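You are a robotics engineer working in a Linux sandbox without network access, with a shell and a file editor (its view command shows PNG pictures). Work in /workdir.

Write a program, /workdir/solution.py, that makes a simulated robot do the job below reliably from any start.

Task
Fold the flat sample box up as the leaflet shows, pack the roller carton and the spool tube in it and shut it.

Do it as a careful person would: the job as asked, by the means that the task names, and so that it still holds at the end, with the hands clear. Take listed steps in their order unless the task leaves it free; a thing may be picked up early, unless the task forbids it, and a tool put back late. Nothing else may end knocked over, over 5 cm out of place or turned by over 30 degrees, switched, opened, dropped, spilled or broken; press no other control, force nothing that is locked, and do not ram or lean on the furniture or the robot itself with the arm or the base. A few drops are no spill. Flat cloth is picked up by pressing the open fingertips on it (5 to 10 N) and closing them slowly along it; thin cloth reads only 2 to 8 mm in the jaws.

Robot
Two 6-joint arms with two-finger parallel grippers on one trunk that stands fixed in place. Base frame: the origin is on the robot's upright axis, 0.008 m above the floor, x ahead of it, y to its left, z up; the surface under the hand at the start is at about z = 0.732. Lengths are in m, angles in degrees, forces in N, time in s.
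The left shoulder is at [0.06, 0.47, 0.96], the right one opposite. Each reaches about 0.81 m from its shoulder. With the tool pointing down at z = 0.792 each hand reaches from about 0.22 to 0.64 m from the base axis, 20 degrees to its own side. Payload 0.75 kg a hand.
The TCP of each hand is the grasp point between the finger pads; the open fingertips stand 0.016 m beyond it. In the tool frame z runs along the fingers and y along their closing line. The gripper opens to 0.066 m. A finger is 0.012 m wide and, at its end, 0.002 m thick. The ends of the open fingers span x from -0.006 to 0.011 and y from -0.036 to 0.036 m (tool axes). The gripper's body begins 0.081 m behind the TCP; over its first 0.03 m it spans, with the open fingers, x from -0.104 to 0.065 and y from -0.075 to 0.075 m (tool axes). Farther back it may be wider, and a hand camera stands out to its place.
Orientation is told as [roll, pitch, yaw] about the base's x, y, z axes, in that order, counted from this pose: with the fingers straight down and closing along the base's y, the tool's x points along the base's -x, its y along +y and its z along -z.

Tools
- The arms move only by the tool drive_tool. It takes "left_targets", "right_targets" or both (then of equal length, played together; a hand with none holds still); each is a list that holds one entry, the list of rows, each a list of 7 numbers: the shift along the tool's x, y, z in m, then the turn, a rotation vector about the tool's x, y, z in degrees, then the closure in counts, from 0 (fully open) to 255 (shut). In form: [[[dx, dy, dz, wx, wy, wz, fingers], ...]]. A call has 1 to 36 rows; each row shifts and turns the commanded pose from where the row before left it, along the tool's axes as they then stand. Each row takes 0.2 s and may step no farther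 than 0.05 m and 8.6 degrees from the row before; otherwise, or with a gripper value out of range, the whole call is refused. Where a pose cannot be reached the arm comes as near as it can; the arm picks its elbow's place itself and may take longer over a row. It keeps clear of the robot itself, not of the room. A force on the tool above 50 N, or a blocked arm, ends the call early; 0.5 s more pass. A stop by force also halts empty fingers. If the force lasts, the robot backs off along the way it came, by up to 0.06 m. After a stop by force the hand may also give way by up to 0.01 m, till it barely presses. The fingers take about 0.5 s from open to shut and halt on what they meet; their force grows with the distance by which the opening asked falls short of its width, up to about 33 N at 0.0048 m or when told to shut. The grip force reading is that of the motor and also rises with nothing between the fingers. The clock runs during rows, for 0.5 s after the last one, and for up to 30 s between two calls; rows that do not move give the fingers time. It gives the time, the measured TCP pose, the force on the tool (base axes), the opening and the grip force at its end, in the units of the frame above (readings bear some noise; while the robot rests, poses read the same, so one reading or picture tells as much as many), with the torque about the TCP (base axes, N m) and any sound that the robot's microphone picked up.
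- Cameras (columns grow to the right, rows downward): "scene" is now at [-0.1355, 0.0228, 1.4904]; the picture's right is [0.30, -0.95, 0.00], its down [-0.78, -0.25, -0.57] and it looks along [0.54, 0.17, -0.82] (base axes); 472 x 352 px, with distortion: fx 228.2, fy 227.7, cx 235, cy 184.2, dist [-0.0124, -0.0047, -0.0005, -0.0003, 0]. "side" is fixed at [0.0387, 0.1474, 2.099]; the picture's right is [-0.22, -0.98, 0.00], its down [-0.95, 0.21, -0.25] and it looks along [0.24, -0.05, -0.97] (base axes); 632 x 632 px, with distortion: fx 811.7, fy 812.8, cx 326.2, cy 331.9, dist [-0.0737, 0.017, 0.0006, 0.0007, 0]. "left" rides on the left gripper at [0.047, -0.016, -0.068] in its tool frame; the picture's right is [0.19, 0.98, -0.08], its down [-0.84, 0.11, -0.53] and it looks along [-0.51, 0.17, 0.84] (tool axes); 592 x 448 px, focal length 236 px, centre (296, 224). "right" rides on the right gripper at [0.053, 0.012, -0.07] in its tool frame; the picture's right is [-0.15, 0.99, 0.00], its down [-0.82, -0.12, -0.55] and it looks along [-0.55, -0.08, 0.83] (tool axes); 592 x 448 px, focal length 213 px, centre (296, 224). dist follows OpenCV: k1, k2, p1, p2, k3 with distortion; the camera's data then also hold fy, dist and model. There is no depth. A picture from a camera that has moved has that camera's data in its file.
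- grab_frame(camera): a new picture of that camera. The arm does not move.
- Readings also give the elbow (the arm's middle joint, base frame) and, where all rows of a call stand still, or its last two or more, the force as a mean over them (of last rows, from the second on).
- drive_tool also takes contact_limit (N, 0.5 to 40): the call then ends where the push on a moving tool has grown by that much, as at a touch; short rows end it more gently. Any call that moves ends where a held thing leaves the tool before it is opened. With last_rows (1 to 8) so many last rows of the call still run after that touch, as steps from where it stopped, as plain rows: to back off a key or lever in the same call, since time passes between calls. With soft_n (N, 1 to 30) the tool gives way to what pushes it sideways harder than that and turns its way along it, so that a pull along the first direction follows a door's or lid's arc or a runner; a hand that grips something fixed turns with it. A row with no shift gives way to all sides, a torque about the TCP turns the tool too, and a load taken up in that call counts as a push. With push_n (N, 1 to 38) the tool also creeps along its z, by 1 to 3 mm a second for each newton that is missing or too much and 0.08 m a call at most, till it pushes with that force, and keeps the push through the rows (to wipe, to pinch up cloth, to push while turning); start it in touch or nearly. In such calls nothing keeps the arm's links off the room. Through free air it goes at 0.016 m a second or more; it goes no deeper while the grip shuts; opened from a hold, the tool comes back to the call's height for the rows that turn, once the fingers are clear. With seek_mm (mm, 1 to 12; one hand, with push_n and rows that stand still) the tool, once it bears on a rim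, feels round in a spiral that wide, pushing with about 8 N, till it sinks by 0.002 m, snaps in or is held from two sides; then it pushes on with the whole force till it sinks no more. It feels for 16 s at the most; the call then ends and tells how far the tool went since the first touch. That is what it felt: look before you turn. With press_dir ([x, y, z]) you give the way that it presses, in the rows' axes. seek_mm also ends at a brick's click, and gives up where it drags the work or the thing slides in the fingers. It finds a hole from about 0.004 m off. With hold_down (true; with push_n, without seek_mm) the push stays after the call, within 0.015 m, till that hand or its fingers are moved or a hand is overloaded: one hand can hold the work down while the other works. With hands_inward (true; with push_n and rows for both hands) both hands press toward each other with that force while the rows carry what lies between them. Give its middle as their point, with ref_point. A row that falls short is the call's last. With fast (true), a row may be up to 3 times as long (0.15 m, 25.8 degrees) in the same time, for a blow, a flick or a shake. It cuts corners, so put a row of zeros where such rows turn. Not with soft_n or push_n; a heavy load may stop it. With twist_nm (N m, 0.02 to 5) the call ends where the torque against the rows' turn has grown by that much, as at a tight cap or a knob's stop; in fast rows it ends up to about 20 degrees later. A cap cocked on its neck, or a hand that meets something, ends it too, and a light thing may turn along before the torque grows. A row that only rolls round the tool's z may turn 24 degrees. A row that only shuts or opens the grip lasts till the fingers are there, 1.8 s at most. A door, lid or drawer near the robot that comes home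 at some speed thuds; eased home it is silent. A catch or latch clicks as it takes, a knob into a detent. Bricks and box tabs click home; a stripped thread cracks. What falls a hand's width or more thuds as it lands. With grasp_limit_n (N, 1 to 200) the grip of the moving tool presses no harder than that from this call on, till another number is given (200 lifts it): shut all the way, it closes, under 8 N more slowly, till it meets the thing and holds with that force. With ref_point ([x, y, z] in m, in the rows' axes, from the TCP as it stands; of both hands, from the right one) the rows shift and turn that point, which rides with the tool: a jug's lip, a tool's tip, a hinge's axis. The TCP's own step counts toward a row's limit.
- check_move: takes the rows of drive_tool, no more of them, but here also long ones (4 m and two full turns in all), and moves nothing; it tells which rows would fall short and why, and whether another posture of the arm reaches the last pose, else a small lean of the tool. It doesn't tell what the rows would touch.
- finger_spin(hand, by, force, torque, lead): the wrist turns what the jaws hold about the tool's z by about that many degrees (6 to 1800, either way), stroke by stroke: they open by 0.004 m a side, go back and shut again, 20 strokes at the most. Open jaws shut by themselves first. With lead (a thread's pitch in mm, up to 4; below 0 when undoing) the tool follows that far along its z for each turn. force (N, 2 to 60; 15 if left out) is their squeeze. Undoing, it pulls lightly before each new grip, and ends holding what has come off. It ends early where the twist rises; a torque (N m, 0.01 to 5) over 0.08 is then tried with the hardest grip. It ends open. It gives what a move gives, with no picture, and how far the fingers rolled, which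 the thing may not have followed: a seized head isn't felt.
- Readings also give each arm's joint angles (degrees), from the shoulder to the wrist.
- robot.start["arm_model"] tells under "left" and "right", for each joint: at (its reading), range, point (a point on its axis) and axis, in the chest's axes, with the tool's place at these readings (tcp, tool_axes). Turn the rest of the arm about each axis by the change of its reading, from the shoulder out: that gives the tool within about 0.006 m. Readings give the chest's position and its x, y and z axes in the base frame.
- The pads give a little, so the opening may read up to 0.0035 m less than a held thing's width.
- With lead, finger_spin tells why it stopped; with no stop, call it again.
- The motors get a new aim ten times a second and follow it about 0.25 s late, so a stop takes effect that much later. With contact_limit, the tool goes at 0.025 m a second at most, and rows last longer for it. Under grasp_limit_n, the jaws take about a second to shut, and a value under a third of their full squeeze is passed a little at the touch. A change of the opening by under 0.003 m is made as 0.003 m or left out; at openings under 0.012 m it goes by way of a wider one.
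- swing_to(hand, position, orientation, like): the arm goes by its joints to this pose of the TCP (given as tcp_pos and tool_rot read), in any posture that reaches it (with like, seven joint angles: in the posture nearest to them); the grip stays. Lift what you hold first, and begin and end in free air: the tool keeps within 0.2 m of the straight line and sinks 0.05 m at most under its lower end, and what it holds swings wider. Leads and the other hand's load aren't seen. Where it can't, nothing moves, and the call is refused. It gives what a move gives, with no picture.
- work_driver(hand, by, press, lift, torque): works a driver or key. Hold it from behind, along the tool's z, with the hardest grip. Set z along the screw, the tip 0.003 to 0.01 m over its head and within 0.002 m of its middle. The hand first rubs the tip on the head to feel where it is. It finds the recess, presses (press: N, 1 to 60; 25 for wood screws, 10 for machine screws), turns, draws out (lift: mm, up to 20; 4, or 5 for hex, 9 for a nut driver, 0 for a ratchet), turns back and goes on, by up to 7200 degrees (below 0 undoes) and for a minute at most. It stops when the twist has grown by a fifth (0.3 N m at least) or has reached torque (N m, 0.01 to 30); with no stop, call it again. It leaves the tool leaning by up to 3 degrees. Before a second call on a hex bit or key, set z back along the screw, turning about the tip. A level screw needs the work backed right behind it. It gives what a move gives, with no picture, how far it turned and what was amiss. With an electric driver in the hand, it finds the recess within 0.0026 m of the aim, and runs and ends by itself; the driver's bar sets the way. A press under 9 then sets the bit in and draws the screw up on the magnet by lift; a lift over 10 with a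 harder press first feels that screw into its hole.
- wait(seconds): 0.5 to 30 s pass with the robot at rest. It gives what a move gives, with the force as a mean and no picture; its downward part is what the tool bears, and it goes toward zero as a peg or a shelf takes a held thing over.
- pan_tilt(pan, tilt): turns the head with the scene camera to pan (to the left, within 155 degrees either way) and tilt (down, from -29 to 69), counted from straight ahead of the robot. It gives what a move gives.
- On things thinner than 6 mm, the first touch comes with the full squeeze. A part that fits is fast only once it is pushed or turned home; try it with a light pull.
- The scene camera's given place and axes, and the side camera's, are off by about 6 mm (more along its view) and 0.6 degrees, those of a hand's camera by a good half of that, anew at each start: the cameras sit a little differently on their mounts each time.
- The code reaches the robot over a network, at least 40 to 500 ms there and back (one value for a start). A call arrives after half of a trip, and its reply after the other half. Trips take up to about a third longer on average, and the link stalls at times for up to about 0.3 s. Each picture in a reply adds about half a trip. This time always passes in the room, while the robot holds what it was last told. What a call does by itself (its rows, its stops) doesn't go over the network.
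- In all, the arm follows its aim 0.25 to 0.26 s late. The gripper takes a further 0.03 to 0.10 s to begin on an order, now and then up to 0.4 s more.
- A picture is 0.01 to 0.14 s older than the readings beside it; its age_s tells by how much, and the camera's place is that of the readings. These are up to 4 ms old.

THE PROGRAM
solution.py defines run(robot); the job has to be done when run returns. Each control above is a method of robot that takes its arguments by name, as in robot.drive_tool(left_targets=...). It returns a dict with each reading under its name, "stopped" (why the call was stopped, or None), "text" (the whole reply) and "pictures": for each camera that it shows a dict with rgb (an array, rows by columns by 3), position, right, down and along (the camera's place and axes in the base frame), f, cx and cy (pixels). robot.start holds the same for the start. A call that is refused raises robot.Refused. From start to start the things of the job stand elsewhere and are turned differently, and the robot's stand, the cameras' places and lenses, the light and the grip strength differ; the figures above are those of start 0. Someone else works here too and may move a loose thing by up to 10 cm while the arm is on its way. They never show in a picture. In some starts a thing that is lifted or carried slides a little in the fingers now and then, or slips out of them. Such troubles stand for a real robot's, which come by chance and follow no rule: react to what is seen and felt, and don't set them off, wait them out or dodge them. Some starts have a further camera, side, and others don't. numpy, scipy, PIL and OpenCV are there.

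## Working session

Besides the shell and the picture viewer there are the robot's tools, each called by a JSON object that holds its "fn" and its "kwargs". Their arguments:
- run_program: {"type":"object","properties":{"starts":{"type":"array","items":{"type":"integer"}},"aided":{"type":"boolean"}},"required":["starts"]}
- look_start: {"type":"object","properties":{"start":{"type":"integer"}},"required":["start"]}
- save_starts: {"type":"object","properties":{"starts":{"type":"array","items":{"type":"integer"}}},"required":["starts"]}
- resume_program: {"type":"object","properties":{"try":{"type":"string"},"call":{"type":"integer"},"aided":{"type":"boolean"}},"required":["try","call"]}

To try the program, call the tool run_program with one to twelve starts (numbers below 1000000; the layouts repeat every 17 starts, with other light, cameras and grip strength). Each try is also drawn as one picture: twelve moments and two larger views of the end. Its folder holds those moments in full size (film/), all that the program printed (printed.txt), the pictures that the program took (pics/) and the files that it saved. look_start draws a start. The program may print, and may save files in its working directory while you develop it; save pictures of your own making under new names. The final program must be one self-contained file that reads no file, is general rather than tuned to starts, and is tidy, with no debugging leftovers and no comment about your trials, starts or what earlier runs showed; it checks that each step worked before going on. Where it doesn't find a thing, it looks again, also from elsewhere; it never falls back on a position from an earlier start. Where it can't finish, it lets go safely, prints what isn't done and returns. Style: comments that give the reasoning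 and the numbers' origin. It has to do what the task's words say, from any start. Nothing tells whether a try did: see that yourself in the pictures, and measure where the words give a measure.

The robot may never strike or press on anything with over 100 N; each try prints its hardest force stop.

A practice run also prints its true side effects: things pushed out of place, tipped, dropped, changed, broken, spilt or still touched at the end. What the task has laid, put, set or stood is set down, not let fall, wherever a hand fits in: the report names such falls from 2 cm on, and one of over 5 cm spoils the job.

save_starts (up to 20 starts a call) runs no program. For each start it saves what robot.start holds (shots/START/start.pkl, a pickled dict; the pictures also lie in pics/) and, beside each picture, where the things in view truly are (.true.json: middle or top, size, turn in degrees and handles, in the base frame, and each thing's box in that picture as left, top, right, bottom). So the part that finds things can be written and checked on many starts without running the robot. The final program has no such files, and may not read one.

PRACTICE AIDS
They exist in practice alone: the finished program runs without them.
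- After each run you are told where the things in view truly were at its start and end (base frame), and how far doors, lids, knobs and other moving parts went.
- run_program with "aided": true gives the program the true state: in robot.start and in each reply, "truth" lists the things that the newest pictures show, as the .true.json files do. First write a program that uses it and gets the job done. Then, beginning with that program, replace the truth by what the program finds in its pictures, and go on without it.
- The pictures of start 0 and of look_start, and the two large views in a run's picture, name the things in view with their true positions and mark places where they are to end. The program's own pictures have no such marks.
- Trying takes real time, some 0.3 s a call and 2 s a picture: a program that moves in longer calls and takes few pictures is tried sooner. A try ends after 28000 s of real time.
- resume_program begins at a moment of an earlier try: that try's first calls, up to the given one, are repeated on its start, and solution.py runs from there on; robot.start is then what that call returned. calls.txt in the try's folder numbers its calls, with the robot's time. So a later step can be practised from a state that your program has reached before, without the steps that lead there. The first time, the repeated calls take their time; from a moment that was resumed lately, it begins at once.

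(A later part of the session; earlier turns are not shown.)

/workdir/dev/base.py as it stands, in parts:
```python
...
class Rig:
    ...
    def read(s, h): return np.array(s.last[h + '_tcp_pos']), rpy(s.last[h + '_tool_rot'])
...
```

```bash
cd /workdir && cat src/b_vision.py
```

```text
# ---------------------------------------------------------------- pictures

class Picture:
    """One camera picture with its lens. The pose is the given one until it is corrected."""

    def __init__(self, camera, data):
        self.camera = camera
        self.rgb = cv2.GaussianBlur(data["rgb"].astype(np.float32), (0, 0), 0.8)
        self.size = np.array(self.rgb.shape[1::-1])
        self.focal = np.array([data["f"], data.get("fy", data["f"])])
        self.centre = np.array([data["cx"], data["cy"]]) - 0.5
        self.dist = np.array(data.get("dist", np.zeros(5)), float)
        u, _, v = np.linalg.svd(np.array([data["right"], data["down"], data["along"]]).T)
        self.given = (np.array(data["position"], float), u @ v)
        self.eye, self.axes = self.given
        red, blue = self.rgb[..., 0], self.rgb[..., 2]
        self.warmth = (red - blue) / (red + blue + 12)     # hardly changed by shade
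        self.brown = (red - 0.8 * blue) / 25               # linear, so that blur does not shift an edge
        self.light = np.log(self.rgb.sum(-1) + 20)

    def project(self, points):
        d = (points - self.eye) @ self.axes
        xy = d[..., :2] / np.maximum(d[..., 2:], 1e-3)
        if self.dist.any():
            k1, k2, p1, p2, k3 = self.dist
            x, y = xy[..., 0], xy[..., 1]
            r2 = np.minimum(x * x + y * y, 3.0)
            k = 1 + r2 * (k1 + r2 * (k2 + r2 * k3))
            xy = np.stack([x * k + 2 * p1 * x * y + p2 * (r2 + 2 * x * x),
                           y * k + p1 * (r2 + 2 * y * y) + 2 * p2 * x * y], -1)
        return xy * self.focal + self.centre

    def shows(self, points, margin=2):
        uv = self.project(points)
        ahead = (points - self.eye) @ self.axes[:, 2] > 0.015
        return ahead & (uv > margin).all(-1) & (uv < self.size - 1 - margin).all(-1)

    def rays(self, uv):
        lens = np.array([[self.focal[0], 0, self.centre[0]], [0, self.focal[1], self.centre[1]], [0, 0, 1]])
        xy = cv2.undistortPoints(uv[:, None].astype(float), lens, self.dist)[:, 0]
        return np.c_[xy, np.ones(len(xy))] @ self.axes.T


def sample(image, uv):
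    return map_coordinates(image, [uv[..., 1], uv[..., 0]], order=1, mode="nearest")


def card_hits(frames, eye, rays):
    """For each panel and ray, the multiple of the ray at which it meets the panel (or inf)."""
    hits = np.full((len(NAMES), len(rays)), np.inf)
    for number, name in enumerate(NAMES):
        R, t = frames[name]
        o, d = (eye - t) @ R, rays @ R
        k = -o[2] / np.where(abs(d[:, 2]) < 1e-9, 1e-9, d[:, 2])
        meets = (k > 0) & (panel_at(o[0] + k * d[:, 0], o[1] + k * d[:, 1]) == number)
        hits[number, meets] = k[meets]
    return hits


def solid_hits(solids, eye, rays):
    """The multiple of each ray at which it first enters one of the (planes, margin) solids."""
    first = np.full(len(rays), np.inf)
    for planes, margin in solids:
        gap = planes[:, :3] @ eye + planes[:, 3] - margin
        if gap.max() < 0:
            continue                   # the eye is inside this one
        rate = rays @ planes[:, :3].T
        k = -gap / np.where(abs(rate) < 1e-12, 1e-12, rate)
        enter = np.where(rate < 0, k, 0).max(1)
        leave = np.where(rate >= 0, k, np.inf).min(1)
        first = np.where(enter < leave, np.minimum(first, enter), first)
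    return first


DECK = solid(brick((-300, 170), (-600, 600), (790, 833)))     # seen in the head camera


# ---------------------------------------------------------------- the estimate

class Estimate:
    """One Kalman filter over all that the pictures can tell: the arms' errors, the cameras'
    mounts, the box's pose and its crease angles. The blank itself is the calibration target."""

    # What the fitted arm model leaves unexplained at any one pose.
    REST = np.array([1.0 * MM] * 3 + [0.25 * DEG] * 3)

    def __init__(self, start):
        # Spreads follow the robot's description: some degrees in the wrist, some mm in the rest.
        arm = np.r_[np.array([1, 1, 1, 2.5, 2.5, 2.5, 0.5, 0.7, 1.2, 1.2, 0.7]) * DEG,
                    [6 * MM] * 3, [0.5 * DEG] * 2]
        blocks = {"box": [0.02, 0.02, 0.012, 1e-4, 1e-4, 5 * DEG], "creases": [1e-4] * len(CREASES)}
        for hand in HANDS:
            blocks[hand + " arm"] = arm
            blocks[hand + " rest"] = self.REST
            blocks[hand] = [3 * MM, 3 * MM, 7 * MM] + [0.4 * DEG] * 3
        blocks["scene"] = [6 * MM, 6 * MM, 12 * MM] + [0.7 * DEG] * 3
        ends = np.cumsum([len(b) for b in blocks.values()])
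        self.at = {k: np.arange(e - len(b), e) for (k, b), e in zip(blocks.items(), ends)}
        self.at.update({c: self.at["creases"][i] for i, c in enumerate(CREASES)}, place=self.at["box"][[0, 1, 5]])
        self.x = np.zeros(ends[-1])
        self.x[self.at["box"][:3]] = 0.4, 0, 0.74      # somewhere ahead, at about the bench's told height
        self.P = np.diag(np.concatenate(list(blocks.values())) ** 2)
        self.card_warmth = {}
        self.joints, self.opening, self.mount = {}, {}, {}
        self.take_readings(start)
        for hand in HANDS:
            tip, R = forward(hand, self.joints[hand])[:2]
            eye, axes = Picture(hand, start["pictures"][hand]).given
            self.mount[hand] = ((eye - tip) @ R, R.T @ axes)

    def take_readings(self, reply):
        for hand in HANDS:
            R = Rotation.from_euler("xyz", reply[hand + "_tool_rot"], degrees=True).as_matrix() @ DOWN
            self.move_arm(hand, inverse(hand, reply[hand + "_tcp_pos"] + TIP * R[:, 2], R))
            self.opening[hand] = reply[hand + "_gripper_width"]

    def move_arm(self, hand, q):
        """The unexplained rest belongs to a posture, so it fades as the joints turn."""
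        keep = math.exp(-np.linalg.norm(wrap(q - self.joints.get(hand, q))) / (60 * DEG))
        i = self.at[hand + " rest"]
        self.x[i] *= keep
        self.P[i] *= keep
        self.P[:, i] *= keep
        self.P[i, i] += (1 - keep ** 2) * self.REST ** 2
        self.joints[hand] = q

    def hand_pose(self, hand, q=None, slopes=False):
        """Where the fingertips truly are at these joint readings."""
        q = self.joints[hand] if q is None else q
        a, rest = self.x[self.at[hand + " arm"]], self.x[self.at[hand + " rest"]]
        load = weight_torques(hand, q)
        true = q + a[:6] + np.r_[0, a[6:11]] * load
        tip, R = forward(hand, true)[:2]
        lean, arm = rot([a[14], a[15], 0]), tip - SHOULDER[hand]
        pose = (SHOULDER[hand] + lean @ arm + a[11:14] + rest[:3], rot(rest[3:]) @ lean @ R)
        if not slopes:
            return pose
        J, A = jacobian(hand, true), np.zeros((6, len(self.x)))
        A[:, self.at[hand + " arm"]] = np.c_[J, (J * load)[:, 1:], np.eye(6)[:, :3],
                                             np.r_[np.cross(EX, arm), EX], np.r_[np.cross(EY, arm), EY]]
        A[:, self.at[hand + " rest"]] = np.eye(6)
        return (*pose, A)

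    def joints_for(self, hand, tip, R, rounds=3):
        """The joint readings at which the fingertips truly have this pose."""
        aim, axes = np.array(tip, float), R
        for _ in range(rounds):
            p, Q = self.hand_pose(hand, inverse(hand, aim, axes))
            aim, axes = aim + np.clip(tip - p, -0.03, 0.03), R @ Q.T @ axes
        return inverse(hand, aim, axes)

    def place_camera(self, pic):
        """Corrects the picture's pose; returns that pose's slopes by the state."""
        A = np.zeros((6, len(self.x)))
        eye, axes = pic.given
        if pic.camera in HANDS:
            tip, R, A = self.hand_pose(pic.camera, slopes=True)
            offset, turn = self.mount[pic.camera]
            eye, axes = tip + R @ offset, R @ turn
            A[:3] += np.cross(A[3:].T, eye - tip).T
        i = self.at[pic.camera]
        pic.eye, pic.axes = eye + axes @ self.x[i[:3]], axes @ rot(self.x[i[3:]])
        A[:3, i[:3]] = A[3:, i[3:]] = axes
        return A

    def box_pose(self):
        b = self.x[self.at["box"]]
        return b[:3], rot([b[3], b[4], 0]) @ rz(b[5])

    def angles(self):
        return dict(zip(CREASES, self.x[self.at["creases"]]))

    def angle(self, crease):
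        return self.x[self.at[crease]] / DEG

    def doubt(self, crease):
        return math.sqrt(self.P[self.at[crease], self.at[crease]]) / DEG

    def frames(self):
        return folded(self.angles(), *self.box_pose())

    def reset(self, i, value, spread):
        self.x[i] = value
        self.P[i] = 0
        self.P[:, i] = 0
        self.P[i, i] = np.square(spread)

    def expect(self, crease, degrees, spread):
        self.reset(self.at[crease], degrees * DEG, spread * DEG)

    def loosen_box(self, doubt=2.5):
        """Any touch may have shifted the box, by about so many mm, and bent creases creep."""
        i, creases = self.at["place"], self.at["creases"]
        self.P[i, i] += np.square([doubt * MM, doubt * MM, 0.8 * math.sqrt(doubt) * DEG])
        floor = np.where(self.x[creases] > 4 * DEG, 2.5 * DEG, 0.8 * DEG) ** 2
        self.P[creases, creases] = np.maximum(self.P[creases, creases], floor)

    def robot_solids(self, camera):
        solids = [(DECK, 0.01)]
        for hand in HANDS:
            tip, R = self.hand_pose(hand)
            # Of its own hand, a camera sees only the fingers.
            count, margin = (4, 1.5 * MM) if hand == camera else (None, 6 * MM)
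            solids += [(solid(tip + part @ R.T), margin) for part in hand_parts(self.opening[hand])[:count]]
            points = forward(hand, self.joints[hand])[3]
            cube = brick(*[(-40, 40)] * 3)
            solids += [(solid(np.vstack([points[k] + cube, points[k + 1] + cube])), 0) for k in (1, 2)]
        return solids

    def outline(self, pic, frames, which):
        """The chosen edge samples as this camera sees them: place, way along and way out.
        Where the cut face is turned to the camera, the outline is the card's far rim."""
        R = np.array([frames[n][0] for n in NAMES])[EDGE_PANEL[which]]
        t = np.array([frames[n][1] for n in NAMES])[EDGE_PANEL[which]]
        p = t + np.einsum("nij,nj->ni", R, EDGE_POINT[which])
        out, face = np.einsum("nij,nj->ni", R, EDGE_NORMAL[which]), R[:, :, 2]
        view = pic.eye - p
        rim = -np.sign((view * face).sum(1) * (view * out).sum(1))
        p = p + rim[:, None] * face * CARD / 2
        along = np.cross(face, out)
        across = unit(np.cross(along, pic.eye - p) + 1e-12)
        across *= np.where((across * out).sum(1) < 0, -1, 1)[:, None]
        return p, along, across

    def visible_edges(self, pic, frames, solids, which):
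        """Those of the edge samples that are in plain view, and whether card lies behind them."""
        bend = np.array([frames[c][0][:, 2] @ frames[PANELS[c][0]][0][:, 2] for c in CREASES] + [0])
        which = which[bend[EDGE_CREASE[which]] < math.cos(35 * DEG)]
        p, _, across = self.outline(pic, frames, which)
        rays = p - pic.eye
        far = np.linalg.norm(rays, axis=1)
        beside = across * (3 * far / pic.focal[0])[:, None]
        seen = pic.shows(p, 4)
        for shift in (-beside, beside):
            hits = card_hits(frames, pic.eye, rays + shift)
            hits[EDGE_PANEL[which], np.arange(len(which))] = np.inf
            seen &= hits.min(0) > 1 - (5 * MM + 6 * far / pic.focal[0]) / far
            seen &= solid_hits(solids, pic.eye, rays + shift) > 1
        on_card = np.isfinite(hits.min(0))
        return which[seen], on_card[seen]

    def card_mask(self, pic):
        """1 on card, 0 elsewhere. The bench is 0.19 to 0.38 less warm than the card under any
        light, the black hands and the white leaflet lie between, the yellow carton far above."""
        card = self.card_warmth.get(pic.camera)
        low, high = (0.085, 0.5) if card is None else (card - 0.12, card + 0.22)
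        return np.clip(np.minimum(pic.warmth - low, high - pic.warmth) / 0.06 + 0.5, 0, 1)

    def edge_strength(self, pic, mask, uv, normal, steps, on_card):
        """How much like the expected edge the picture is, at these steps along each normal."""
        at = uv[:, None] + steps[None, :, None] * normal[:, None]

        def across(image, pixels):
            return sample(image, at - pixels * normal[:, None]), sample(image, at + pixels * normal[:, None])
        inside, outside = across(mask, 2.0)
        warm = np.subtract(*across(pic.brown, 1.0))
        shade = np.subtract(*across(pic.light, 1.0))
        # Before the white leaflet, card is no browner, but it is much darker.
        dark = np.subtract(*across(pic.rgb[..., 2], 1.0)) / -30 * (np.subtract(*across(pic.light, 2.5)) < -0.2)
        free = inside * (1 - 0.8 * outside) * np.maximum(warm, dark).clip(0)
        return np.where(on_card[:, None], inside * outside * abs(shade) / 0.1, free)

    def fit(self, pic):
        """Draws the model's edges onto those of the picture. The measurements are trusted more
        from round to round, and each is sought only as far off as the estimate is unsure."""
        x0, information = self.x.copy(), np.linalg.inv(self.P)
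        P, mask = self.P, self.card_mask(pic)
        for turn, slack in enumerate((40, 20, 10, 5, 2, 0, 0)):
            A = self.place_camera(pic)
            frames = self.frames()
            if turn in (0, 2, 4):
                which, on_card = self.visible_edges(pic, frames, self.robot_solids(pic.camera),
                                                    np.arange(len(EDGE_PANEL)))
                if len(which) < 10:
                    self.x = x0
                    return 0.0, 0
            p, along, across = self.outline(pic, frames, which)
            uv = pic.project(p)
            slope = np.stack([(pic.project(p + 1e-5 * e) - uv) / 1e-5 for e in np.eye(3)], -1)
            normal = unit(np.einsum("nij,nj->ni", slope, along)[:, ::-1] * [1, -1] + 1e-9)
            normal *= np.sign(np.einsum("ni,nij,nj->n", normal, slope, across))[:, None]
            g = np.einsum("ni,nij->nj", normal, slope)
            J = -np.c_[g, np.cross(p - pic.eye, g)] @ A
            J[:, self.at["box"]] = np.c_[g, np.cross(p - frames["bottom"][1], g)]
            for k, crease in enumerate(CREASES):
                (R, t), (_, at, out, _) = frames[crease], PANELS[crease]
                J[:, self.at[crease]] = (np.cross(p - t - R @ at, g) @ R @ np.cross(out, EZ)
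                                         * HANGS[EDGE_PANEL[which], k])
            own = np.hypot(0.5, 0.4 * MM * np.linalg.norm(g, axis=1)) * np.where(on_card, 1.6, 1)
            unsure = np.minimum(np.sqrt(((J @ P) * J).sum(1) + 4 * own ** 2), 25)
            steps = np.arange(-1, 1.001, 1 / 50) * max(2.5 * unsure.max(), 8)
            strength = self.edge_strength(pic, mask, uv, normal, steps, on_card)
            peak = (strength >= np.roll(strength, 1, 1)) & (strength > np.roll(strength, -1, 1))
            score = np.minimum(strength, 1) * peak * np.exp(-0.5 * (steps / (1.5 * unsure[:, None])) ** 2)
            best = score[:, 1:-1].argmax(1) + 1
            a, b, c = (strength[np.arange(len(best)), best + k] for k in (-1, 0, 1))
            miss = steps[best] + (steps[1] - steps[0]) * np.clip(
                0.5 * (a - c) / np.minimum(a - 2 * b + c, -1e-6), -1, 1)
            found = (b > 0.35) & (abs(miss) < 3 * unsure)
            trust = found * np.minimum(b, 1) / ((2.5 * own) ** 2 + slack ** 2)
            change = np.zeros(len(x0))
            for shrink in (1, 0.6, 0.35):
                scale = np.maximum(shrink * unsure, 1.5 * own)
                w = trust / (1 + ((miss - J @ change) / scale) ** 2) ** 2
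                P = np.linalg.inv(information + (J.T * w) @ J)
                change = P @ (J.T @ (w * miss) + information @ (x0 - self.x))
            self.x = self.x + change
        agree = found & (abs(miss - J @ change) < 3 * own)
        self.P = (P + P.T) / 2
        self.place_camera(pic)
        free = agree & ~on_card
        if free.sum() > 40 and pic.camera not in self.card_warmth:
            self.card_warmth[pic.camera] = float(np.median(sample(pic.warmth, (uv - 4 * normal)[free])))
        return free.sum() / max((~on_card).sum(), 1), (~on_card).sum()

    def fit_fingers(self, pic):
        """The open fingers' outline in their own camera tells how that sits on its bracket."""
        i = self.at[pic.camera]
        offset, turn = self.mount[pic.camera]
        share = np.linspace(0.12, 0.88, 8)[:, None]
        ends = [finger_end(side, self.opening[pic.camera]) for side in (1, -1)]
        rims = [(e[a] + share * (e[b] - e[a]), e[b] - e[a], e.mean(0))
                for e in ends for a, b in ((0, 2), (0, 4), (3, 7))]
        p, along, middle = (np.vstack([np.broadcast_to(r[k], (8, 3)) for r in rims]) for k in range(3))

        def seen(m, points):
            pic.eye, pic.axes = offset + turn @ m[:3], turn @ rot(m[3:])
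            return pic.project(points)
        uv = seen(self.x[i], p)
        normal = unit((seen(self.x[i], p + 0.01 * along) - uv)[:, ::-1] * [1, -1])
        normal *= np.sign(((uv - seen(self.x[i], middle)) * normal).sum(1))[:, None]
        red = np.log(pic.rgb[..., 0] + 10)

        def step_up(at, n):
            return sample(red, at + 1.5 * n) - sample(red, at - 1.5 * n)
        # The bracket may be 10 mm off, which is many pixels this near: search before fitting.
        tries = np.random.default_rng(0).multivariate_normal(self.x[i], 1.5 * self.P[np.ix_(i, i)], 3000)
        m = max(tries, key=lambda m: np.clip(step_up(seen(m, p), 2 * normal), 0, 0.5).sum())
        for reach in (6, 3, 2):
            uv, steps = seen(m, p), np.arange(-reach, reach, 0.1)
            rise = step_up(uv[:, None] + steps[:, None] * normal[:, None], normal[:, None])
            rise *= sample(pic.rgb[..., 0], uv[:, None] + steps[:, None] * normal[:, None]) + 10
            miss = steps[rise.argmax(1)]
            w = (rise.max(1) > 25) / (1 + (2 * miss / reach) ** 2) ** 2 / 1.5 ** 2
            J = np.zeros((len(p), len(self.x)))
            J[:, i] = np.array([((seen(m + 1e-5 * e, p) - uv) * normal).sum(1) / 1e-5 for e in np.eye(6)]).T
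            P = np.linalg.inv(np.linalg.inv(self.P) + (J.T * w) @ J)
            x = self.x + P @ J.T @ (w * (miss + J[:, i] @ (m - self.x[i])))
            m = x[i]
        good = ((rise.max(1) > 25) & (abs(miss) < 1.2)).reshape(2, -1).mean(1).min() > 0.6
        if good:
            self.x, self.P = x, (P + P.T) / 2
        self.place_camera(pic)
        return good

    def attach(self, pic):
        """A hand's picture carries that arm's newest reading in its camera's place."""
        if pic.camera in HANDS:
            offset, turn = self.mount[pic.camera]
            R = pic.given[1] @ turn.T
            self.move_arm(pic.camera, inverse(pic.camera, pic.given[0] - R @ offset, R))
        self.place_camera(pic)
```

View /workdir/v/a.png

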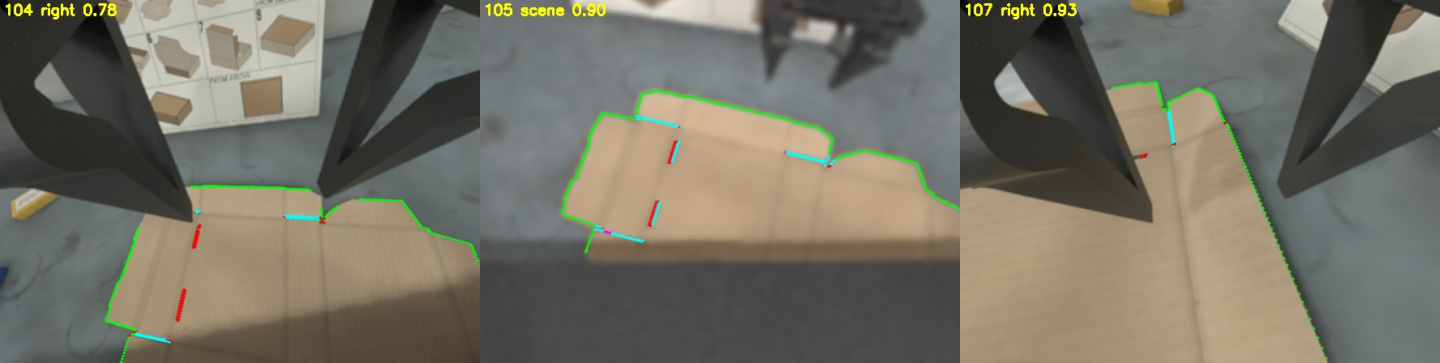

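```bash
cd /workdir && sed -n 1,135p src/e_look.py; echo ......; sed -n 236,400p src/e_look.py
```

```text
# ---------------------------------------------------------------- finding things

ITEMS = {"spool tube": np.array([120, 24, 22]) * MM, "roller carton": np.array([90, 46, 20]) * MM}
# The leaflet is an A3 sheet that leans back on an easel: its corners from the middle of its foot.
LEAFLET = np.array([[0, -210, 0], [0, 210, 0], [135, 210, 265], [135, -210, 265]]) * MM
SHADOW = 0.255           # how far ahead the deck's shadow reaches


def placed(points, place, height):
    """Points of a thing that stands at place = (x, y, yaw)."""
    return points @ rz(place[2]).T + [place[0], place[1], height]


def item_corners(name, roll=0):
    """From the middle of where the item rests, rolled by so many degrees about its length."""
    corners = (brick(*[(-500, 500)] * 3) * ITEMS[name]) @ rx(roll * DEG).T
    return corners - corners[:, 2].min() * EZ


def rim(corners, count, width):
    """Pairs of points to the inside and the outside of a rectangle's edges."""
    share = (np.arange(count)[:, None] + 0.5) / count
    edges = [(a + share * (b - a), unit(corners.mean(0) - (a + b) / 2))
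             for a, b in zip(corners, np.roll(corners, -1, 0))]
    return [np.vstack([p + side * width * inward for p, inward in edges]) for side in (1, -1)]


def clearance(zone, points):
    """How far the nearest of each set of points stays outside the hull of the zone's points."""
    edges = ConvexHull(zone[:, :2]).equations
    return (points[..., :2] @ edges[:, :2].T + edges[:, 2]).max(-1).min(-1)


def climb(score, x, steps, halvings):
    """Compass search for the highest score, along the axes or along the rows of a matrix."""
    x, best = np.array(x, float), score(x)
    steps = np.diag(steps) if np.ndim(steps) == 1 else steps
    for k in range(halvings):
        for _ in range(12):
            before = best
            for step in steps / 2 ** k:
                for trial in (x + step, x - step):
                    if (value := score(trial)) > best:
                        x, best = trial, value
                        break
            if best == before:
                break
    return x, best


class View:
    """The rays of a picture that the robot does not hide, on a grid of every so many pixels."""

    def __init__(self, pic, est):
        self.pic, self.step, self.card = pic, 4 if pic.camera in HANDS else 2, est.card_mask(pic)
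        grid = np.stack(np.meshgrid(*(np.arange(0, n, self.step) for n in pic.size)), -1)
        rays = pic.rays(grid.reshape(-1, 2))
        self.free = np.isinf(solid_hits(est.robot_solids(pic.camera), pic.eye, rays)).reshape(grid.shape[:2])
        self.uv, self.rays = grid[self.free], rays[self.free.ravel()]

    def of(self, image):
        return image[self.uv[:, 1], self.uv[:, 0]]

    def at(self, image, points):
        """The image's values where these points are seen, nan where the robot hides them."""
        u, v = np.moveaxis(np.clip(self.pic.project(points) + 0.5, 0, self.pic.size - 1).astype(int), -1, 0)
        return np.where(self.free[v // self.step, u // self.step], image[v, u], np.nan)

    def on_level(self, height):
        return self.pic.eye + self.rays * ((height - self.pic.eye[2]) / np.minimum(self.rays[:, 2:], -1e-6))

    def find_outline(self, image, outline, height, turns):
        """The place within the arms' reach at which an outline is highest in this image against
        its surroundings, and that contrast (1 at most). outline(width) gives the point pairs."""
        def contrast(xy, turn, pairs):
            inner, outer = (self.at(image, placed(p, (0, 0, turn), height) + np.c_[xy, 0 * xy[:, 0]][:, None])
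                            for p in pairs)
            return np.nan_to_num(np.clip(inner - outer, -1, 1), nan=0.3).mean(1)
        grid, wide = np.mgrid[0.18:0.85:0.016, -0.5:0.6:0.016].reshape(2, -1).T, outline(0.014)
        coarse = [contrast(grid, turn * DEG, wide) for turn in turns]
        found = []
        for k in np.argsort([-c.max() for c in coarse])[:4]:
            place = [*grid[coarse[k].argmax()], turns[k] * DEG]
            fine = [np.vstack(p) for p in zip(*map(outline, (0.003, 0.006, 0.012)))]
            found.append(climb(lambda p: contrast(np.array([p[:2]]), p[2], fine)[0], place, [0.008, 0.008, 4 * DEG], 4))
        return max(found, key=lambda f: f[1])


def card_outline(est, pic, width):
    """Point pairs across the box's outline as it is now folded, from the middle of its bottom."""
    frames = est.frames()
    which, on_card = est.visible_edges(pic, frames, [], np.arange(0, len(EDGE_PANEL), 7))
    p, _, across = est.outline(pic, frames, which[~on_card])
    axes, middle = frames["bottom"]
    return [(p + side * width * across - middle) @ axes for side in (-1, 1)]


def bench_outline(view, blank, beside_blank, height):
    """The edges of what is in view of the bench's top, found by the colour beside the blank."""
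    pic = view.pic
    uv = pic.project(beside_blank[solid_hits([(DECK, 0.01)], pic.eye, beside_blank - pic.eye) > 1])
    warmth, light = (np.median(sample(image, uv)) for image in (pic.warmth, pic.light))
    like = (abs(cv2.blur(pic.warmth, (3, 3)) - warmth) < 0.05) & (abs(pic.light - light) < 0.4)
    cells = np.mgrid[0.1:1:0.01, -0.7:0.7:0.01, height:height:1j][..., 0].transpose(1, 2, 0)
    top = cv2.morphologyEx(np.uint8(view.at(like, cells) == 1), cv2.MORPH_OPEN, np.ones((4, 4)))
    top[clearance(blank, cells[:, :, None]) < 0] = 1
    # The items and the arms cut the top into patches with gaps of less than 0.1 m.
    patches = cv2.connectedComponents(cv2.dilate(top, np.ones((9, 9))))[1] * top
    points = cells[patches == np.bincount(patches[top > 0]).argmax(), :2]
    # Where it runs into the deck's shadow, it is taken to go on under the deck.
    return ConvexHull(np.r_[points, points[abs(points[:, 0] - 0.25) < 0.025] - [0.08, 0]]).equations


class Surveyor(Planner):
    """Keeps track of where the box, the two items, the leaflet and the bench are."""

    def __init__(self, robot):
        super().__init__(robot)
        self.items, self.roll = {}, dict.fromkeys(ITEMS, 0)
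        self.bench_edges, self.locked = None, ()

    def off_bench(self, points):
        return (points[..., :2] @ self.bench_edges[:, :2].T + self.bench_edges[:, 2]).max(-1)

    def view(self, camera):
        return View(self.picture(camera), self.est)

    def corners(self, name):
        return placed(item_corners(name, self.roll[name]), *self.items[name])

    def put_item(self, name, place):
        middle, axes = self.est.box_pose()
        height = self.bench() + CARD * (panel_at(*((place[:2] - middle[:2]) @ axes[:2, :2])) == 0)
......
    def area_score(self, areas):
        frames = self.est.frames()
        return sum(vote[np.isfinite(card_hits(frames, eye, rays).min(0))].sum() for eye, rays, vote in areas)

    def match_silhouettes(self, areas, creases):
        """Finds the box's place and these creases' angles roughly, however wrong they were."""
        est = self.est
        i = np.array([*est.at["place"], *(est.at[c] for c in creases)])
        before, steps = est.x[i], np.array([0.016, 0.016] + [6 * DEG] * (1 + len(creases)))

        def score(x):
            est.x[i] = x
            return self.area_score(areas) - 2 * np.log1p(((x - before) / steps) ** 2).sum()
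        x, _ = climb(score, before, steps, 2)
        for k in range(3, len(x)):
            x = max([x] + [np.r_[x[:k], a * DEG, x[k + 1:]] for a in range(0, 111, 10)], key=score)
        est.reset(i, climb(score, x, steps / 2, 2)[0], np.maximum(np.sqrt(est.P[i, i]), steps / 3))

    def make_out(self, views, least=0.6):
        """Fits the box. An edge fit finds only what is near, so where edges disagree it is begun
        again from other places and angles; such a fit is kept only if it is clearly better."""
        est, areas = self.est, [self.area_votes(view) for view in views]
        est.loosen_box()
        for crease in self.locked:
            est.expect(crease, 89.5, 1.5)
        x0, P0, creases, fits = est.x.copy(), est.P.copy(), est.at["creases"], []
        unsure = [c for c in CREASES if est.doubt(c) > 5]

        def fit(handicap=0):
            agree = self.try_fit(views, 0)
            found, missed = np.stack([self.edge_votes(view, est.frames()) for view in views], 1)
            surprise = np.log1p((est.x - x0)[creases] ** 2 / (P0[creases, creases] + (3 * DEG) ** 2)).sum()
            wrong = [NAMES[k] for k in np.flatnonzero((missed > 4 + 0.25 * found).any(0))]
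            fits.append((self.area_score(areas) + (0.5 * found - missed).sum() - 6 * surprise - handicap,
                         est.x, est.P, agree, [c for c in CREASES if any(hangs_on(panel, c) for panel in wrong)]))
            est.x, est.P = x0.copy(), P0.copy()
            return max(fits, key=lambda f: f[0])[1:]
        x, P, agree, wrong = fit()
        for widen in (lambda: self.match_silhouettes(areas, unsure), lambda: est.loosen_box(20)):
            if agree < 0.75:
                widen()
                x, P, agree, wrong = fit(10)
        for crease, turn in itertools.product(CREASES, (-15, 15, -40, 40)):
            base = x if agree > 0.6 else x0
            if crease in wrong and crease not in self.locked and -20 < base[est.at[crease]] / DEG + turn < 115:
                est.x[est.at["place"]], est.x[creases] = base[est.at["place"]], base[creases]
                for c in wrong:
                    if hangs_on(c, crease):
                        est.expect(c, base[est.at[c]] / DEG + turn if c == crease else x0[est.at[c]] / DEG, 8)
                x, P, agree, wrong = fit(10)
        est.x, est.P = (x, P) if agree > least else (x0, P0)
        return agree > least

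    def try_fit(self, views, least=0.6):
        """Fits the edges in the pictures and gives the share of them that agree. If that is too
        small, it takes the fit back and gives 0."""
        est = self.est
        before = (est.x.copy(), est.P.copy())
        shares, counts = np.array([est.fit(view.pic) for view in views]).T
        agree = shares @ counts / max(counts.sum(), 1)
        if agree < least:
            est.x, est.P = before
        return agree * (agree >= least)

    def look(self, *cameras, doubt=2.5):
        """A last correction from close by, of about so many mm. Such a picture may show too little
        of the box to fit it, so the head camera has the say on whether the box is still there."""
        before = self.est.box_pose()[0]
        views = [self.view(camera) for camera in cameras]
        self.est.loosen_box(doubt)
        seen = self.try_fit(views)
        if not seen:
            scene = self.view("scene")
            seen = self.try_fit([scene], 0.7) or self.make_out([scene, *views]) or self.make_out([scene], 0.5)
        if not seen or np.linalg.norm(self.est.box_pose()[0] - before) > (10 + 3 * doubt) * MM:
            raise Stuck("the box is not where it was")

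    def viewpoint(self, hand, target, distance, lean, heading, spin):
        """The pose that has the target in the half of the hand's picture that the fingers leave free."""
        away = math.atan2(*(target - SHOULDER[hand])[1::-1]) + heading * DEG
        axes = rz(away) @ ry(-lean * DEG) @ rz(spin * DEG - away) @ DOWN
        sight = axes[:, 2]
        axes = axes @ ry(12 * DEG)
        return Pose(target - distance * sight - axes @ self.est.mount[hand][0], axes, OPEN)

    def go_and_view(self, hand, target, distance=0.29, lean=15, spin=None):
        """Takes the hand's camera to where it sees the target about as asked."""
        def pose(_, farther, *way):
            return self.viewpoint(hand, target, distance + farther, *way)

        def dislike(_, farther, its_lean, heading, its_spin):
            turn = abs(math.sin(its_spin * DEG)) if spin is None else abs(wrap((its_spin - spin) * DEG))
            return 2 * farther + abs(its_lean - lean) / 150 + abs(heading) / 400 + 0.2 * turn + 0.08 * np.linalg.norm(
                rotvec(self.aim(hand).axes.T @ rz(its_spin * DEG) @ DOWN))
        self.travel(hand, pose(*self.choose(
            "look from above",
            itertools.product([hand], (0, 0.06), (0, 15, 30, 45, 55), (0, -40, 40), range(0, 360, 30)),
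            lambda *way: [(pose(*way), self.est.frames())], (), [self.aim(other(hand))], dislike)))
        return self.view(hand)

    def inspect(self, hand, y=-20, leans=(15, 0, 35)):
        """Finds the box and its crease angles anew, from above this place on its middle line."""
        est = self.est
        for lean in leans:
            middle, axes = est.box_pose()
            height = max(0.02, (card_points(est.frames())[:, 2].max() - middle[2]) / 3)
            views = [self.go_and_view(hand, middle + axes @ [0, y * MM, height], lean=lean), self.view("scene")]
            if self.make_out(views):
                return
            if not any(self.aim(h).push.any() for h in HANDS):
                self.find_box(views[1], self.place()[2] / DEG + np.arange(-42, 43, 6), 0.03)
        raise Stuck("the box cannot be made out")

    def calibrate(self, hand, ways):
        """Looks at the flat blank from several sides, which tells the arm's errors."""
        self.take_turn(hand)
        fingers_seen = False
        for way in ways:
            middle, axes = self.est.box_pose()
            view = self.go_and_view(hand, middle + axes[:, 1] * (0.04 if hand == "left" else -0.07), *way)
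            fingers_seen = fingers_seen or self.est.fit_fingers(view.pic)
            if not self.try_fit([self.view("scene")]):
                self.inspect(hand)
            else:
                self.try_fit([view])

    def survey(self):
        """With the hands drawn back, the head camera shows all that is on the bench."""
        for hand in HANDS:
            self.swing(hand, PARKED[hand])
        for pan in (0, -25, 25):
            self.call("pan_tilt", pan=pan, tilt=55)
            self.call("wait", seconds=1)
            view = self.view("scene")
            if self.find_box(view, range(-180, 180, 6)) and self.try_fit([view]):
                break
        else:
            raise Stuck("the flat box is not to be seen")
        view = View(view.pic, self.est)
        foot, _ = view.find_outline(
            view.pic.light / 0.4, functools.partial(rim, LEAFLET, 10), self.bench(), range(-90, 91, 6))
        self.obstacles["leaflet"] = solid(placed(np.r_[LEAFLET, LEAFLET[:2] + [0.19, 0, 0]], foot, self.bench()))
        beside = placed(card_outline(self.est, view.pic, 0.025)[1], self.place(), self.bench())
        self.bench_edges = bench_outline(view, placed(EDGE_POINT, self.place(), 0), beside, self.bench())
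        self.calibrate("left", [(0.32, 15, 0), (0.24, 30, -60), (0.22, 15, 30)])
        for name in ITEMS:
            self.locate(name)

    def locate(self, name):
        """Seeks an item with the head camera, and failing that with a hand's, all over the bench."""
        self.park(self.busy)
        self.take_turn("left")
        if self.find_item(name, self.view("scene")):
            return
        spots = [self.items[name][0][:2]] if name in self.items else []
        for spot in spots + [self.place()[:2], (0.28, 0.22), (0.52, 0.22), (0.4, 0.42), (0.26, 0), (0.58, 0)]:
            if any(self.find_item(name, view()) for view in (
                    lambda: self.go_and_view("left", np.array([*spot, self.bench()])), lambda: self.view("scene"))):
                return
        raise Stuck("the " + name + " is not to be seen")
```

```bash
cd /workdir && cat > t42.py <<'EOF'
import glob,re,sys
lo=sys.argv[1] if len(sys.argv)>1 else '055'
for d in sorted(glob.glob('runs/*')):
    if d.split('/')[1]<lo: continue
    try: L=open(d+'/out.txt').read().split('\n')
    except: continue
    out=[]; side=None; last=None
    for l in L:
        if l.startswith('  plan') and ('lever' in l or 'take a side' in l):
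            if side and last: out.append(side[-1]+last)
            side=re.search(r'side[+-]',l)[0] if 'lever' in l else None; last=None
        elif l.startswith('   fit') and side:
            m=re.search(re.escape(side)+r'=(-?\d+\(-?\d+\))',l); last=m[1] if m else 'ok'
    if out: print(d[5:],' '.join(out))
EOF
python3 t42.py 058; cat dev/dbg.py | head -120
```

```text
058_start10 -ok -ok -ok +ok +ok
058_start11 -ok -ok -ok -ok +ok +ok
058_start13 -ok -ok -ok -ok +ok +ok +40(35)
058_start24 -ok -ok +ok +28(36)
058_start34 +ok +10(19) +14(32) +20(32) +ok -ok -ok
058_start35 +ok +39(32) -ok -ok
058_start38 -ok -ok +ok +30(35) +50(44)
058_start39 -ok -ok +ok +ok
059_start10 -ok -ok -ok +ok +ok
059_start13 -ok -ok -ok -ok -ok +ok +ok +ok
059_start35 +ok +ok -ok -ok
059_start37 +ok +ok -ok -ok
059_start40 +ok +12(18) +20(31) +ok -ok -ok
059_start42 -ok -ok -ok +ok +23(29) +ok
059_start46 +ok +ok -ok -ok
059_start50 +ok +ok -ok -ok
060_start10 -ok -ok -ok +ok +ok
060_start35 +ok +ok -ok -ok
060_start37 +ok +ok -ok -ok
060_start42 -ok -ok -ok +ok +ok +ok +ok
060_start51 +ok +ok -ok -ok
060_start52 +ok +ok +ok -ok -ok
060_start53 +ok +ok -ok -ok
060_start56 -ok -ok +ok +37(32)
061_start37 +ok +ok -ok -ok
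061_start55 -ok -ok +ok +30(37)
061_start56 -ok -ok +ok +34(28)
061_start57 +ok +ok -ok -ok
061_start58 -ok -ok +ok +ok
061_start60 -ok -ok +ok +ok
061_start62 -ok -ok +ok +ok
061_start63 +ok +ok +ok +ok -ok -ok -ok
067_start58 -ok -ok +ok +ok
067_start62 -ok -ok +15(22) +33(38)
067_start66 -ok -ok -ok +ok +ok +25(31) +50(43)
067_start67 +ok +ok -ok -ok
067_start68 +ok +ok +21(25) +ok -ok -ok
067_start69 +16(20) +ok -ok -ok
067_start70 +ok +ok -ok -ok
067_start71 +ok +29(34) -ok -ok -ok
075_start72 -ok -ok +ok +28(35)
075_start73 -ok -ok +ok +ok
075_start74 +13(19) +8(36) +11(43) +10(44) +11(44) +9(44) +11(44) +11(44) +10(46) +11(46) +11(46) +14(46) +9(46) +8(46) +9(46) +9(46) +6(46) +8(46) +14(46) +51(46)
075_start75 -ok -ok +ok +ok
075_start76 -ok -ok +ok +ok
075_start77 -ok -ok +ok +ok
075_start78 -ok -ok +ok +ok
075_start79 -ok -ok +18(22) +ok
075_start80 +14(18) +ok -ok -ok
075_start81 -ok -ok +ok +42(36)
075_start82 +ok +ok -1(5) -ok -ok
075_start83 -ok -ok +ok +ok


def overlay(est, pic, text='', scale=1):
    im = np.clip(255 * (pic.rgb[..., ::-1] / 255) ** 0.75, 0, 255).astype(np.uint8).copy()
    which, agree, on_card = getattr(est, 'agreed', (np.zeros(0, int), [], []))
    uv = pic.project(est.outline(pic, est.frames(), which)[0])
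    if pic.camera not in HANDS:
        c = pic.project(est.box_pose()[0] + [0, 0, .03]); r = 0.3 * pic.focal[0] / np.linalg.norm(pic.eye - est.box_pose()[0]); k = 296 / r
        im = cv2.warpAffine(im, np.array([[k, 0, 296 - k * c[0]], [0, k, 224 - k * c[1]]]), (592, 448), flags=cv2.INTER_CUBIC); uv = (uv - c) * k + [296, 224]
    for q, a, c in zip(uv, agree, on_card):
        cv2.circle(im, tuple(np.round(q * 4).astype(int)), 4, ((255, 255, 0) if c else (0, 255, 0)) if a else ((255, 0, 255) if c else (0, 0, 255)), -1, cv2.LINE_AA, 2)
    if pic.camera in HANDS: im = im[::-1, ::-1].copy()
    cv2.putText(im, text, (4, 18), 0, 0.6, (0, 255, 255), 2)
    return im


import pickle, os, sys, traceback
class Dev:
    more = False; log = []; calls = 0; out = None; n = 0; keys = None
def say(*a):
    if Dev.out is None: Dev.out = open('out.txt', 'w')
    print(*a, file=Dev.out, flush=True)
def f1(v, k=1): return '[' + ' '.join('%.1f' % (x * k) for x in v) + ']'
SHORT = {'left side': 'side+', 'right side': 'side-', 'left front ear': 'front ear+', 'right front ear': 'front ear-', 'left back ear': 'back ear+', 'right back ear': 'back ear-', 'front wall': 'front', 'wall top': 'top', 'inner wall': 'inner', 'back wall': 'back', 'lid': 'lid', 'lid flap': 'flap', 'left lid wing': 'wing+', 'right lid wing': 'wing-'}
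def true_angles(r): return {SHORT[t['name'][16:]]: t['now'] for t in r.get('truth', []) if 'now' in t}
def truth_line(r):
    b = [t for t in r.get('truth', []) if t['name'] == 'flat sample box']
    a = ' '.join('%s=%.0f' % (k.replace('ront ear', 'e').replace('ack ear', 'e'), v) for k, v in sorted(true_angles(r).items()) if abs(v) >= 1)
    return ('box %s %.0f t%.0f ' % (f1(b[0]['centre'], 1000).replace('.0', ''), (b[0]['yaw'] + 360) % 360 - 180, b[0]['tilt']) if b else '') + a
def short(k): return k.replace('ront ear', 'e').replace('ack ear', 'e')
_call = Rig.call
def dev_call(self, tool, **kw):
    try: r = _call(self, tool, **kw)
    except self.robot.Refused as e:
        Dev.calls += Dev.count_refused; say('REFUSED', tool, str(e)[:200]); raise
    Dev.calls += 1
    Dev.log.append((Dev.calls, tool, {h: (a.command.copy(), a.wanted.copy(), a.way.copy()) for h, a in self.arms.items()}, r, pickle.dumps(dev_pack(self)) if tool == 'grab_frame' else None))
    Dev.truth = {**Dev.truth, **true_angles(r)}
    for t in r.get('truth', []):
        if 'centre' in t: Dev.things[t['name']] = t
    if tool in ('drive_tool', 'swing_to', 'wait'):
        s = '%d %s t%.0f' % (Dev.calls, tool[:2], r['t'])
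        for h in HANDS:
            if h + '_targets' in kw or kw.get('hand') == h:
                o, R = self.est.box_pose()
                s += ' %s b%s e%s F%s w%.1f' % (h[0].upper(), f1((self.tip(h) - o) @ R, 1000), f1((self.tip(h) - self.aim(h).tip) @ R, 1000), f1(r.get(h + '_mean force', r[h + '_force']) @ R), r[h + '_gripper_width'] * 1000)
                if Dev.more: s += ' T%s g%.0f' % (f1(np.array(r[h + '_torque']) @ R, 10), r[h + '_grasp_force'])
        ex = {k: v for k, v in r.items() if v and not k.startswith(('left_', 'right_', 'left joints', 'right joints', 'chest', 'head')) and k not in ('t', 'text', 'truth', 'pictures', 'stops so far') and not k.startswith('stopped in')}
        if 'held thing' in str(ex.get('stopped')): s += ' LEFT' + ex.pop('stopped')[14:17]
        tl = truth_line(r)
        ta = {k: round(v) for k, v in true_angles(r).items()}; old = Dev.keys or ('', {}); bx = tl[:tl.find(' ', tl.find(' t') + 1)] if tl.startswith('box') else ''
        ch = ' '.join('%s=%d' % (short(k), v) for k, v in sorted(ta.items()) if abs(v - old[1].get(k, 0)) >= 3)
        num = lambda b: np.array([float(x) for x in re.findall(r'-?\d+', b)])
        if bx and old[0] and (abs(num(bx) - num(old[0])) < [3, 3, 2, 2, 2]).all(): bx = old[0]
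        say(s, bx if bx != old[0] else '', ch, ex or ''); Dev.keys = (bx or old[0], {**old[1], **{k: v for k, v in ta.items() if abs(v - old[1].get(k, 0)) >= 3}})
    return r
Rig.call = dev_call; Dev.truth = {}; Dev.things = {}; Dev.count_refused = 0
_fit = Estimate.fit
def dev_fit(self, pic):
    self.agreed = (np.zeros(0, int), [], [])
    f = _fit(self, pic)
    if Dev.calls:
        b = self.x[self.at['box']]; t = Dev.things.get('flat sample box')
        say('   fit', pic.camera, '%.2f' % f[0], f1(b[:3] - (t['centre'] if t else 0), 1000), '%.1f' % (wrap(b[5] - ((t['yaw'] - 180) * DEG if t else 0)) / DEG),
            ' '.join('%s=%.0f(%.0f)' % (short(c), self.angle(c), v) for c, v in sorted(Dev.truth.items()) if abs(self.angle(c) - v) > 4) if t else
            '| ' + ' '.join('%s=%.0f' % (short(c), self.angle(c)) for c in CREASES if abs(self.angle(c)) > 4))
        cv2.imwrite('o%03d_%s.jpg' % (pic.number, pic.camera), overlay(self, pic, '%d %s %.2f' % (pic.number, pic.camera, f[0])))
    return f
Estimate.fit = dev_fit
_picture = Rig.picture
def dev_picture(self, camera):
    pic = _picture(self, camera); pic.number = Dev.calls
    return pic
Rig.picture = dev_picture
_find_item = Surveyor.find_item
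def dev_find_item(self, name, view, least=0):
    if least:
        ok = _find_item(self, name, view, least); t = Dev.things.get(name); e = self.items[name][0][:2] - t["centre"][:2] if t else [0]
        if ok > least and np.linalg.norm(e) > 0.012: say("  OTHER", name, ok, f1(e, 1000))
        return ok
    Dev.scores = []; ok = _find_item(self, name, view); t = Dev.things.get(name); p = self.items.get(name, [np.zeros(3)])[0]
    say('  item', Dev.calls, name[:5], view.pic.camera, '%.2f' % ok if ok else False, f1(p[:2] - (t['centre'][:2] if t else 0), 1000), '%.0f' % (wrap(2 * (p[2] - (t['yaw'] * DEG if t else 0))) / 2 / DEG), 'roll %d(%s)' % (self.roll[name], t and t.get('tilt')), ' '.join('%.2f' % s for s in Dev.scores))
    pic = view.pic; im = np.clip(255 * (pic.rgb[..., ::-1] / 255) ** 0.75, 0, 255).astype(np.uint8).copy()
    if name in self.items: cv2.polylines(im, [cv2.convexHull(np.int32(pic.project(self.corners(name)).clip(-3000, 3000)))], True, (0, 255, 0) if ok else (0, 0, 255))
    im = cv2.resize(im[::-1, ::-1] if pic.camera in HANDS else im, (592, 448)); cv2.putText(im, '%d %s' % (pic.number, name), (4, 18), 0, 0.6, (0, 255, 255), 2)
    cv2.imwrite('o%03d_%s.jpg' % (pic.number, pic.camera), im)
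    return ok
Surveyor.find_item = dev_find_item
_fit_item = Surveyor.fit_item
def dev_fit_item(*a):
    f = _fit_item(*a); Dev.scores.append(f[0]); return f
Surveyor.fit_item = dev_fit_item
CLASSES = ('Arm', 'Pose', 'Estimate', 'Job')
def dev_pack(o):
    if type(o).__name__ in CLASSES: return ('@', type(o).__name__, dev_pack({k: v for k, v in o.__dict__.items() if k != 'robot'}))
    if isinstance(o, dict): return {k: dev_pack(v) for k, v in o.items()}
    if isinstance(o, list): return [dev_pack(v) for v in o]
    return o
def dev_unpack(o):
    if isinstance(o, tuple) and len(o) == 3 and isinstance(o[0], str) and o[0] == '@':
        x = object.__new__(globals()[o[1]]); x.__dict__.update(dev_unpack(o[2])); return x
    if isinstance(o, dict): return {k: dev_unpack(v) for k, v in o.items()}
    if isinstance(o, list): return [dev_unpack(v) for v in o]
    return o
def checkpoint(rig, name):
    r = rig.call('wait', seconds=0.5)
    pickle.dump((np.array(r['left_tcp_pos'] + r['right_tcp_pos'] + [r['t'] / 1000]), Dev.calls, name, dev_pack(rig), Dev.truth, Dev.things), open('/workdir/ck/%s_%d.pkl' % (os.path.basename(os.getcwd()), Dev.calls), 'wb'))
    say('CHECKPOINT', name, os.path.basename(os.getcwd()), Dev.calls, 't%.0f' % r['t'])
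def restore(robot):
    import glob
    r = robot.start
    if r['t'] == 0: return Job(robot), 0
    k = np.array(r['left_tcp_pos'] + r['right_tcp_pos'] + [r['t'] / 1000])
    best = min((pickle.load(open(f, 'rb')) for f in sorted(glob.glob('/workdir/ck/*_%s_*.pkl' % os.path.basename(os.getcwd()).split('_')[1]))[::-1]), key=lambda c: np.linalg.norm(c[0] - k))
    rig = dev_unpack(best[3]); rig.robot = robot; rig.__dict__.setdefault('locked', ()); rig.__dict__.setdefault('packed_at', None); rig.__dict__.setdefault('roll', dict.fromkeys(ITEMS, 0)); rig.__dict__.setdefault('overbent', []); rig.__dict__.setdefault('misses', 0); best[2] > 7 and not rig.locked and rig.set_locked(); Dev.calls = best[1]; Dev.truth, Dev.things = best[4:]; say('restored', best[1], best[2], '%.4f' % np.linalg.norm(best[0] - k))
    return rig, best[2]
def snap(rig, *cams):
    for c in cams:
        pic = rig.picture(c); rig.est.agreed = (np.zeros(0, int), [], [])
        cv2.imwrite('o%03d_%s.jpg' % (Dev.calls, c), overlay(rig.est, pic, '%d %s' % (Dev.calls, c)))
```

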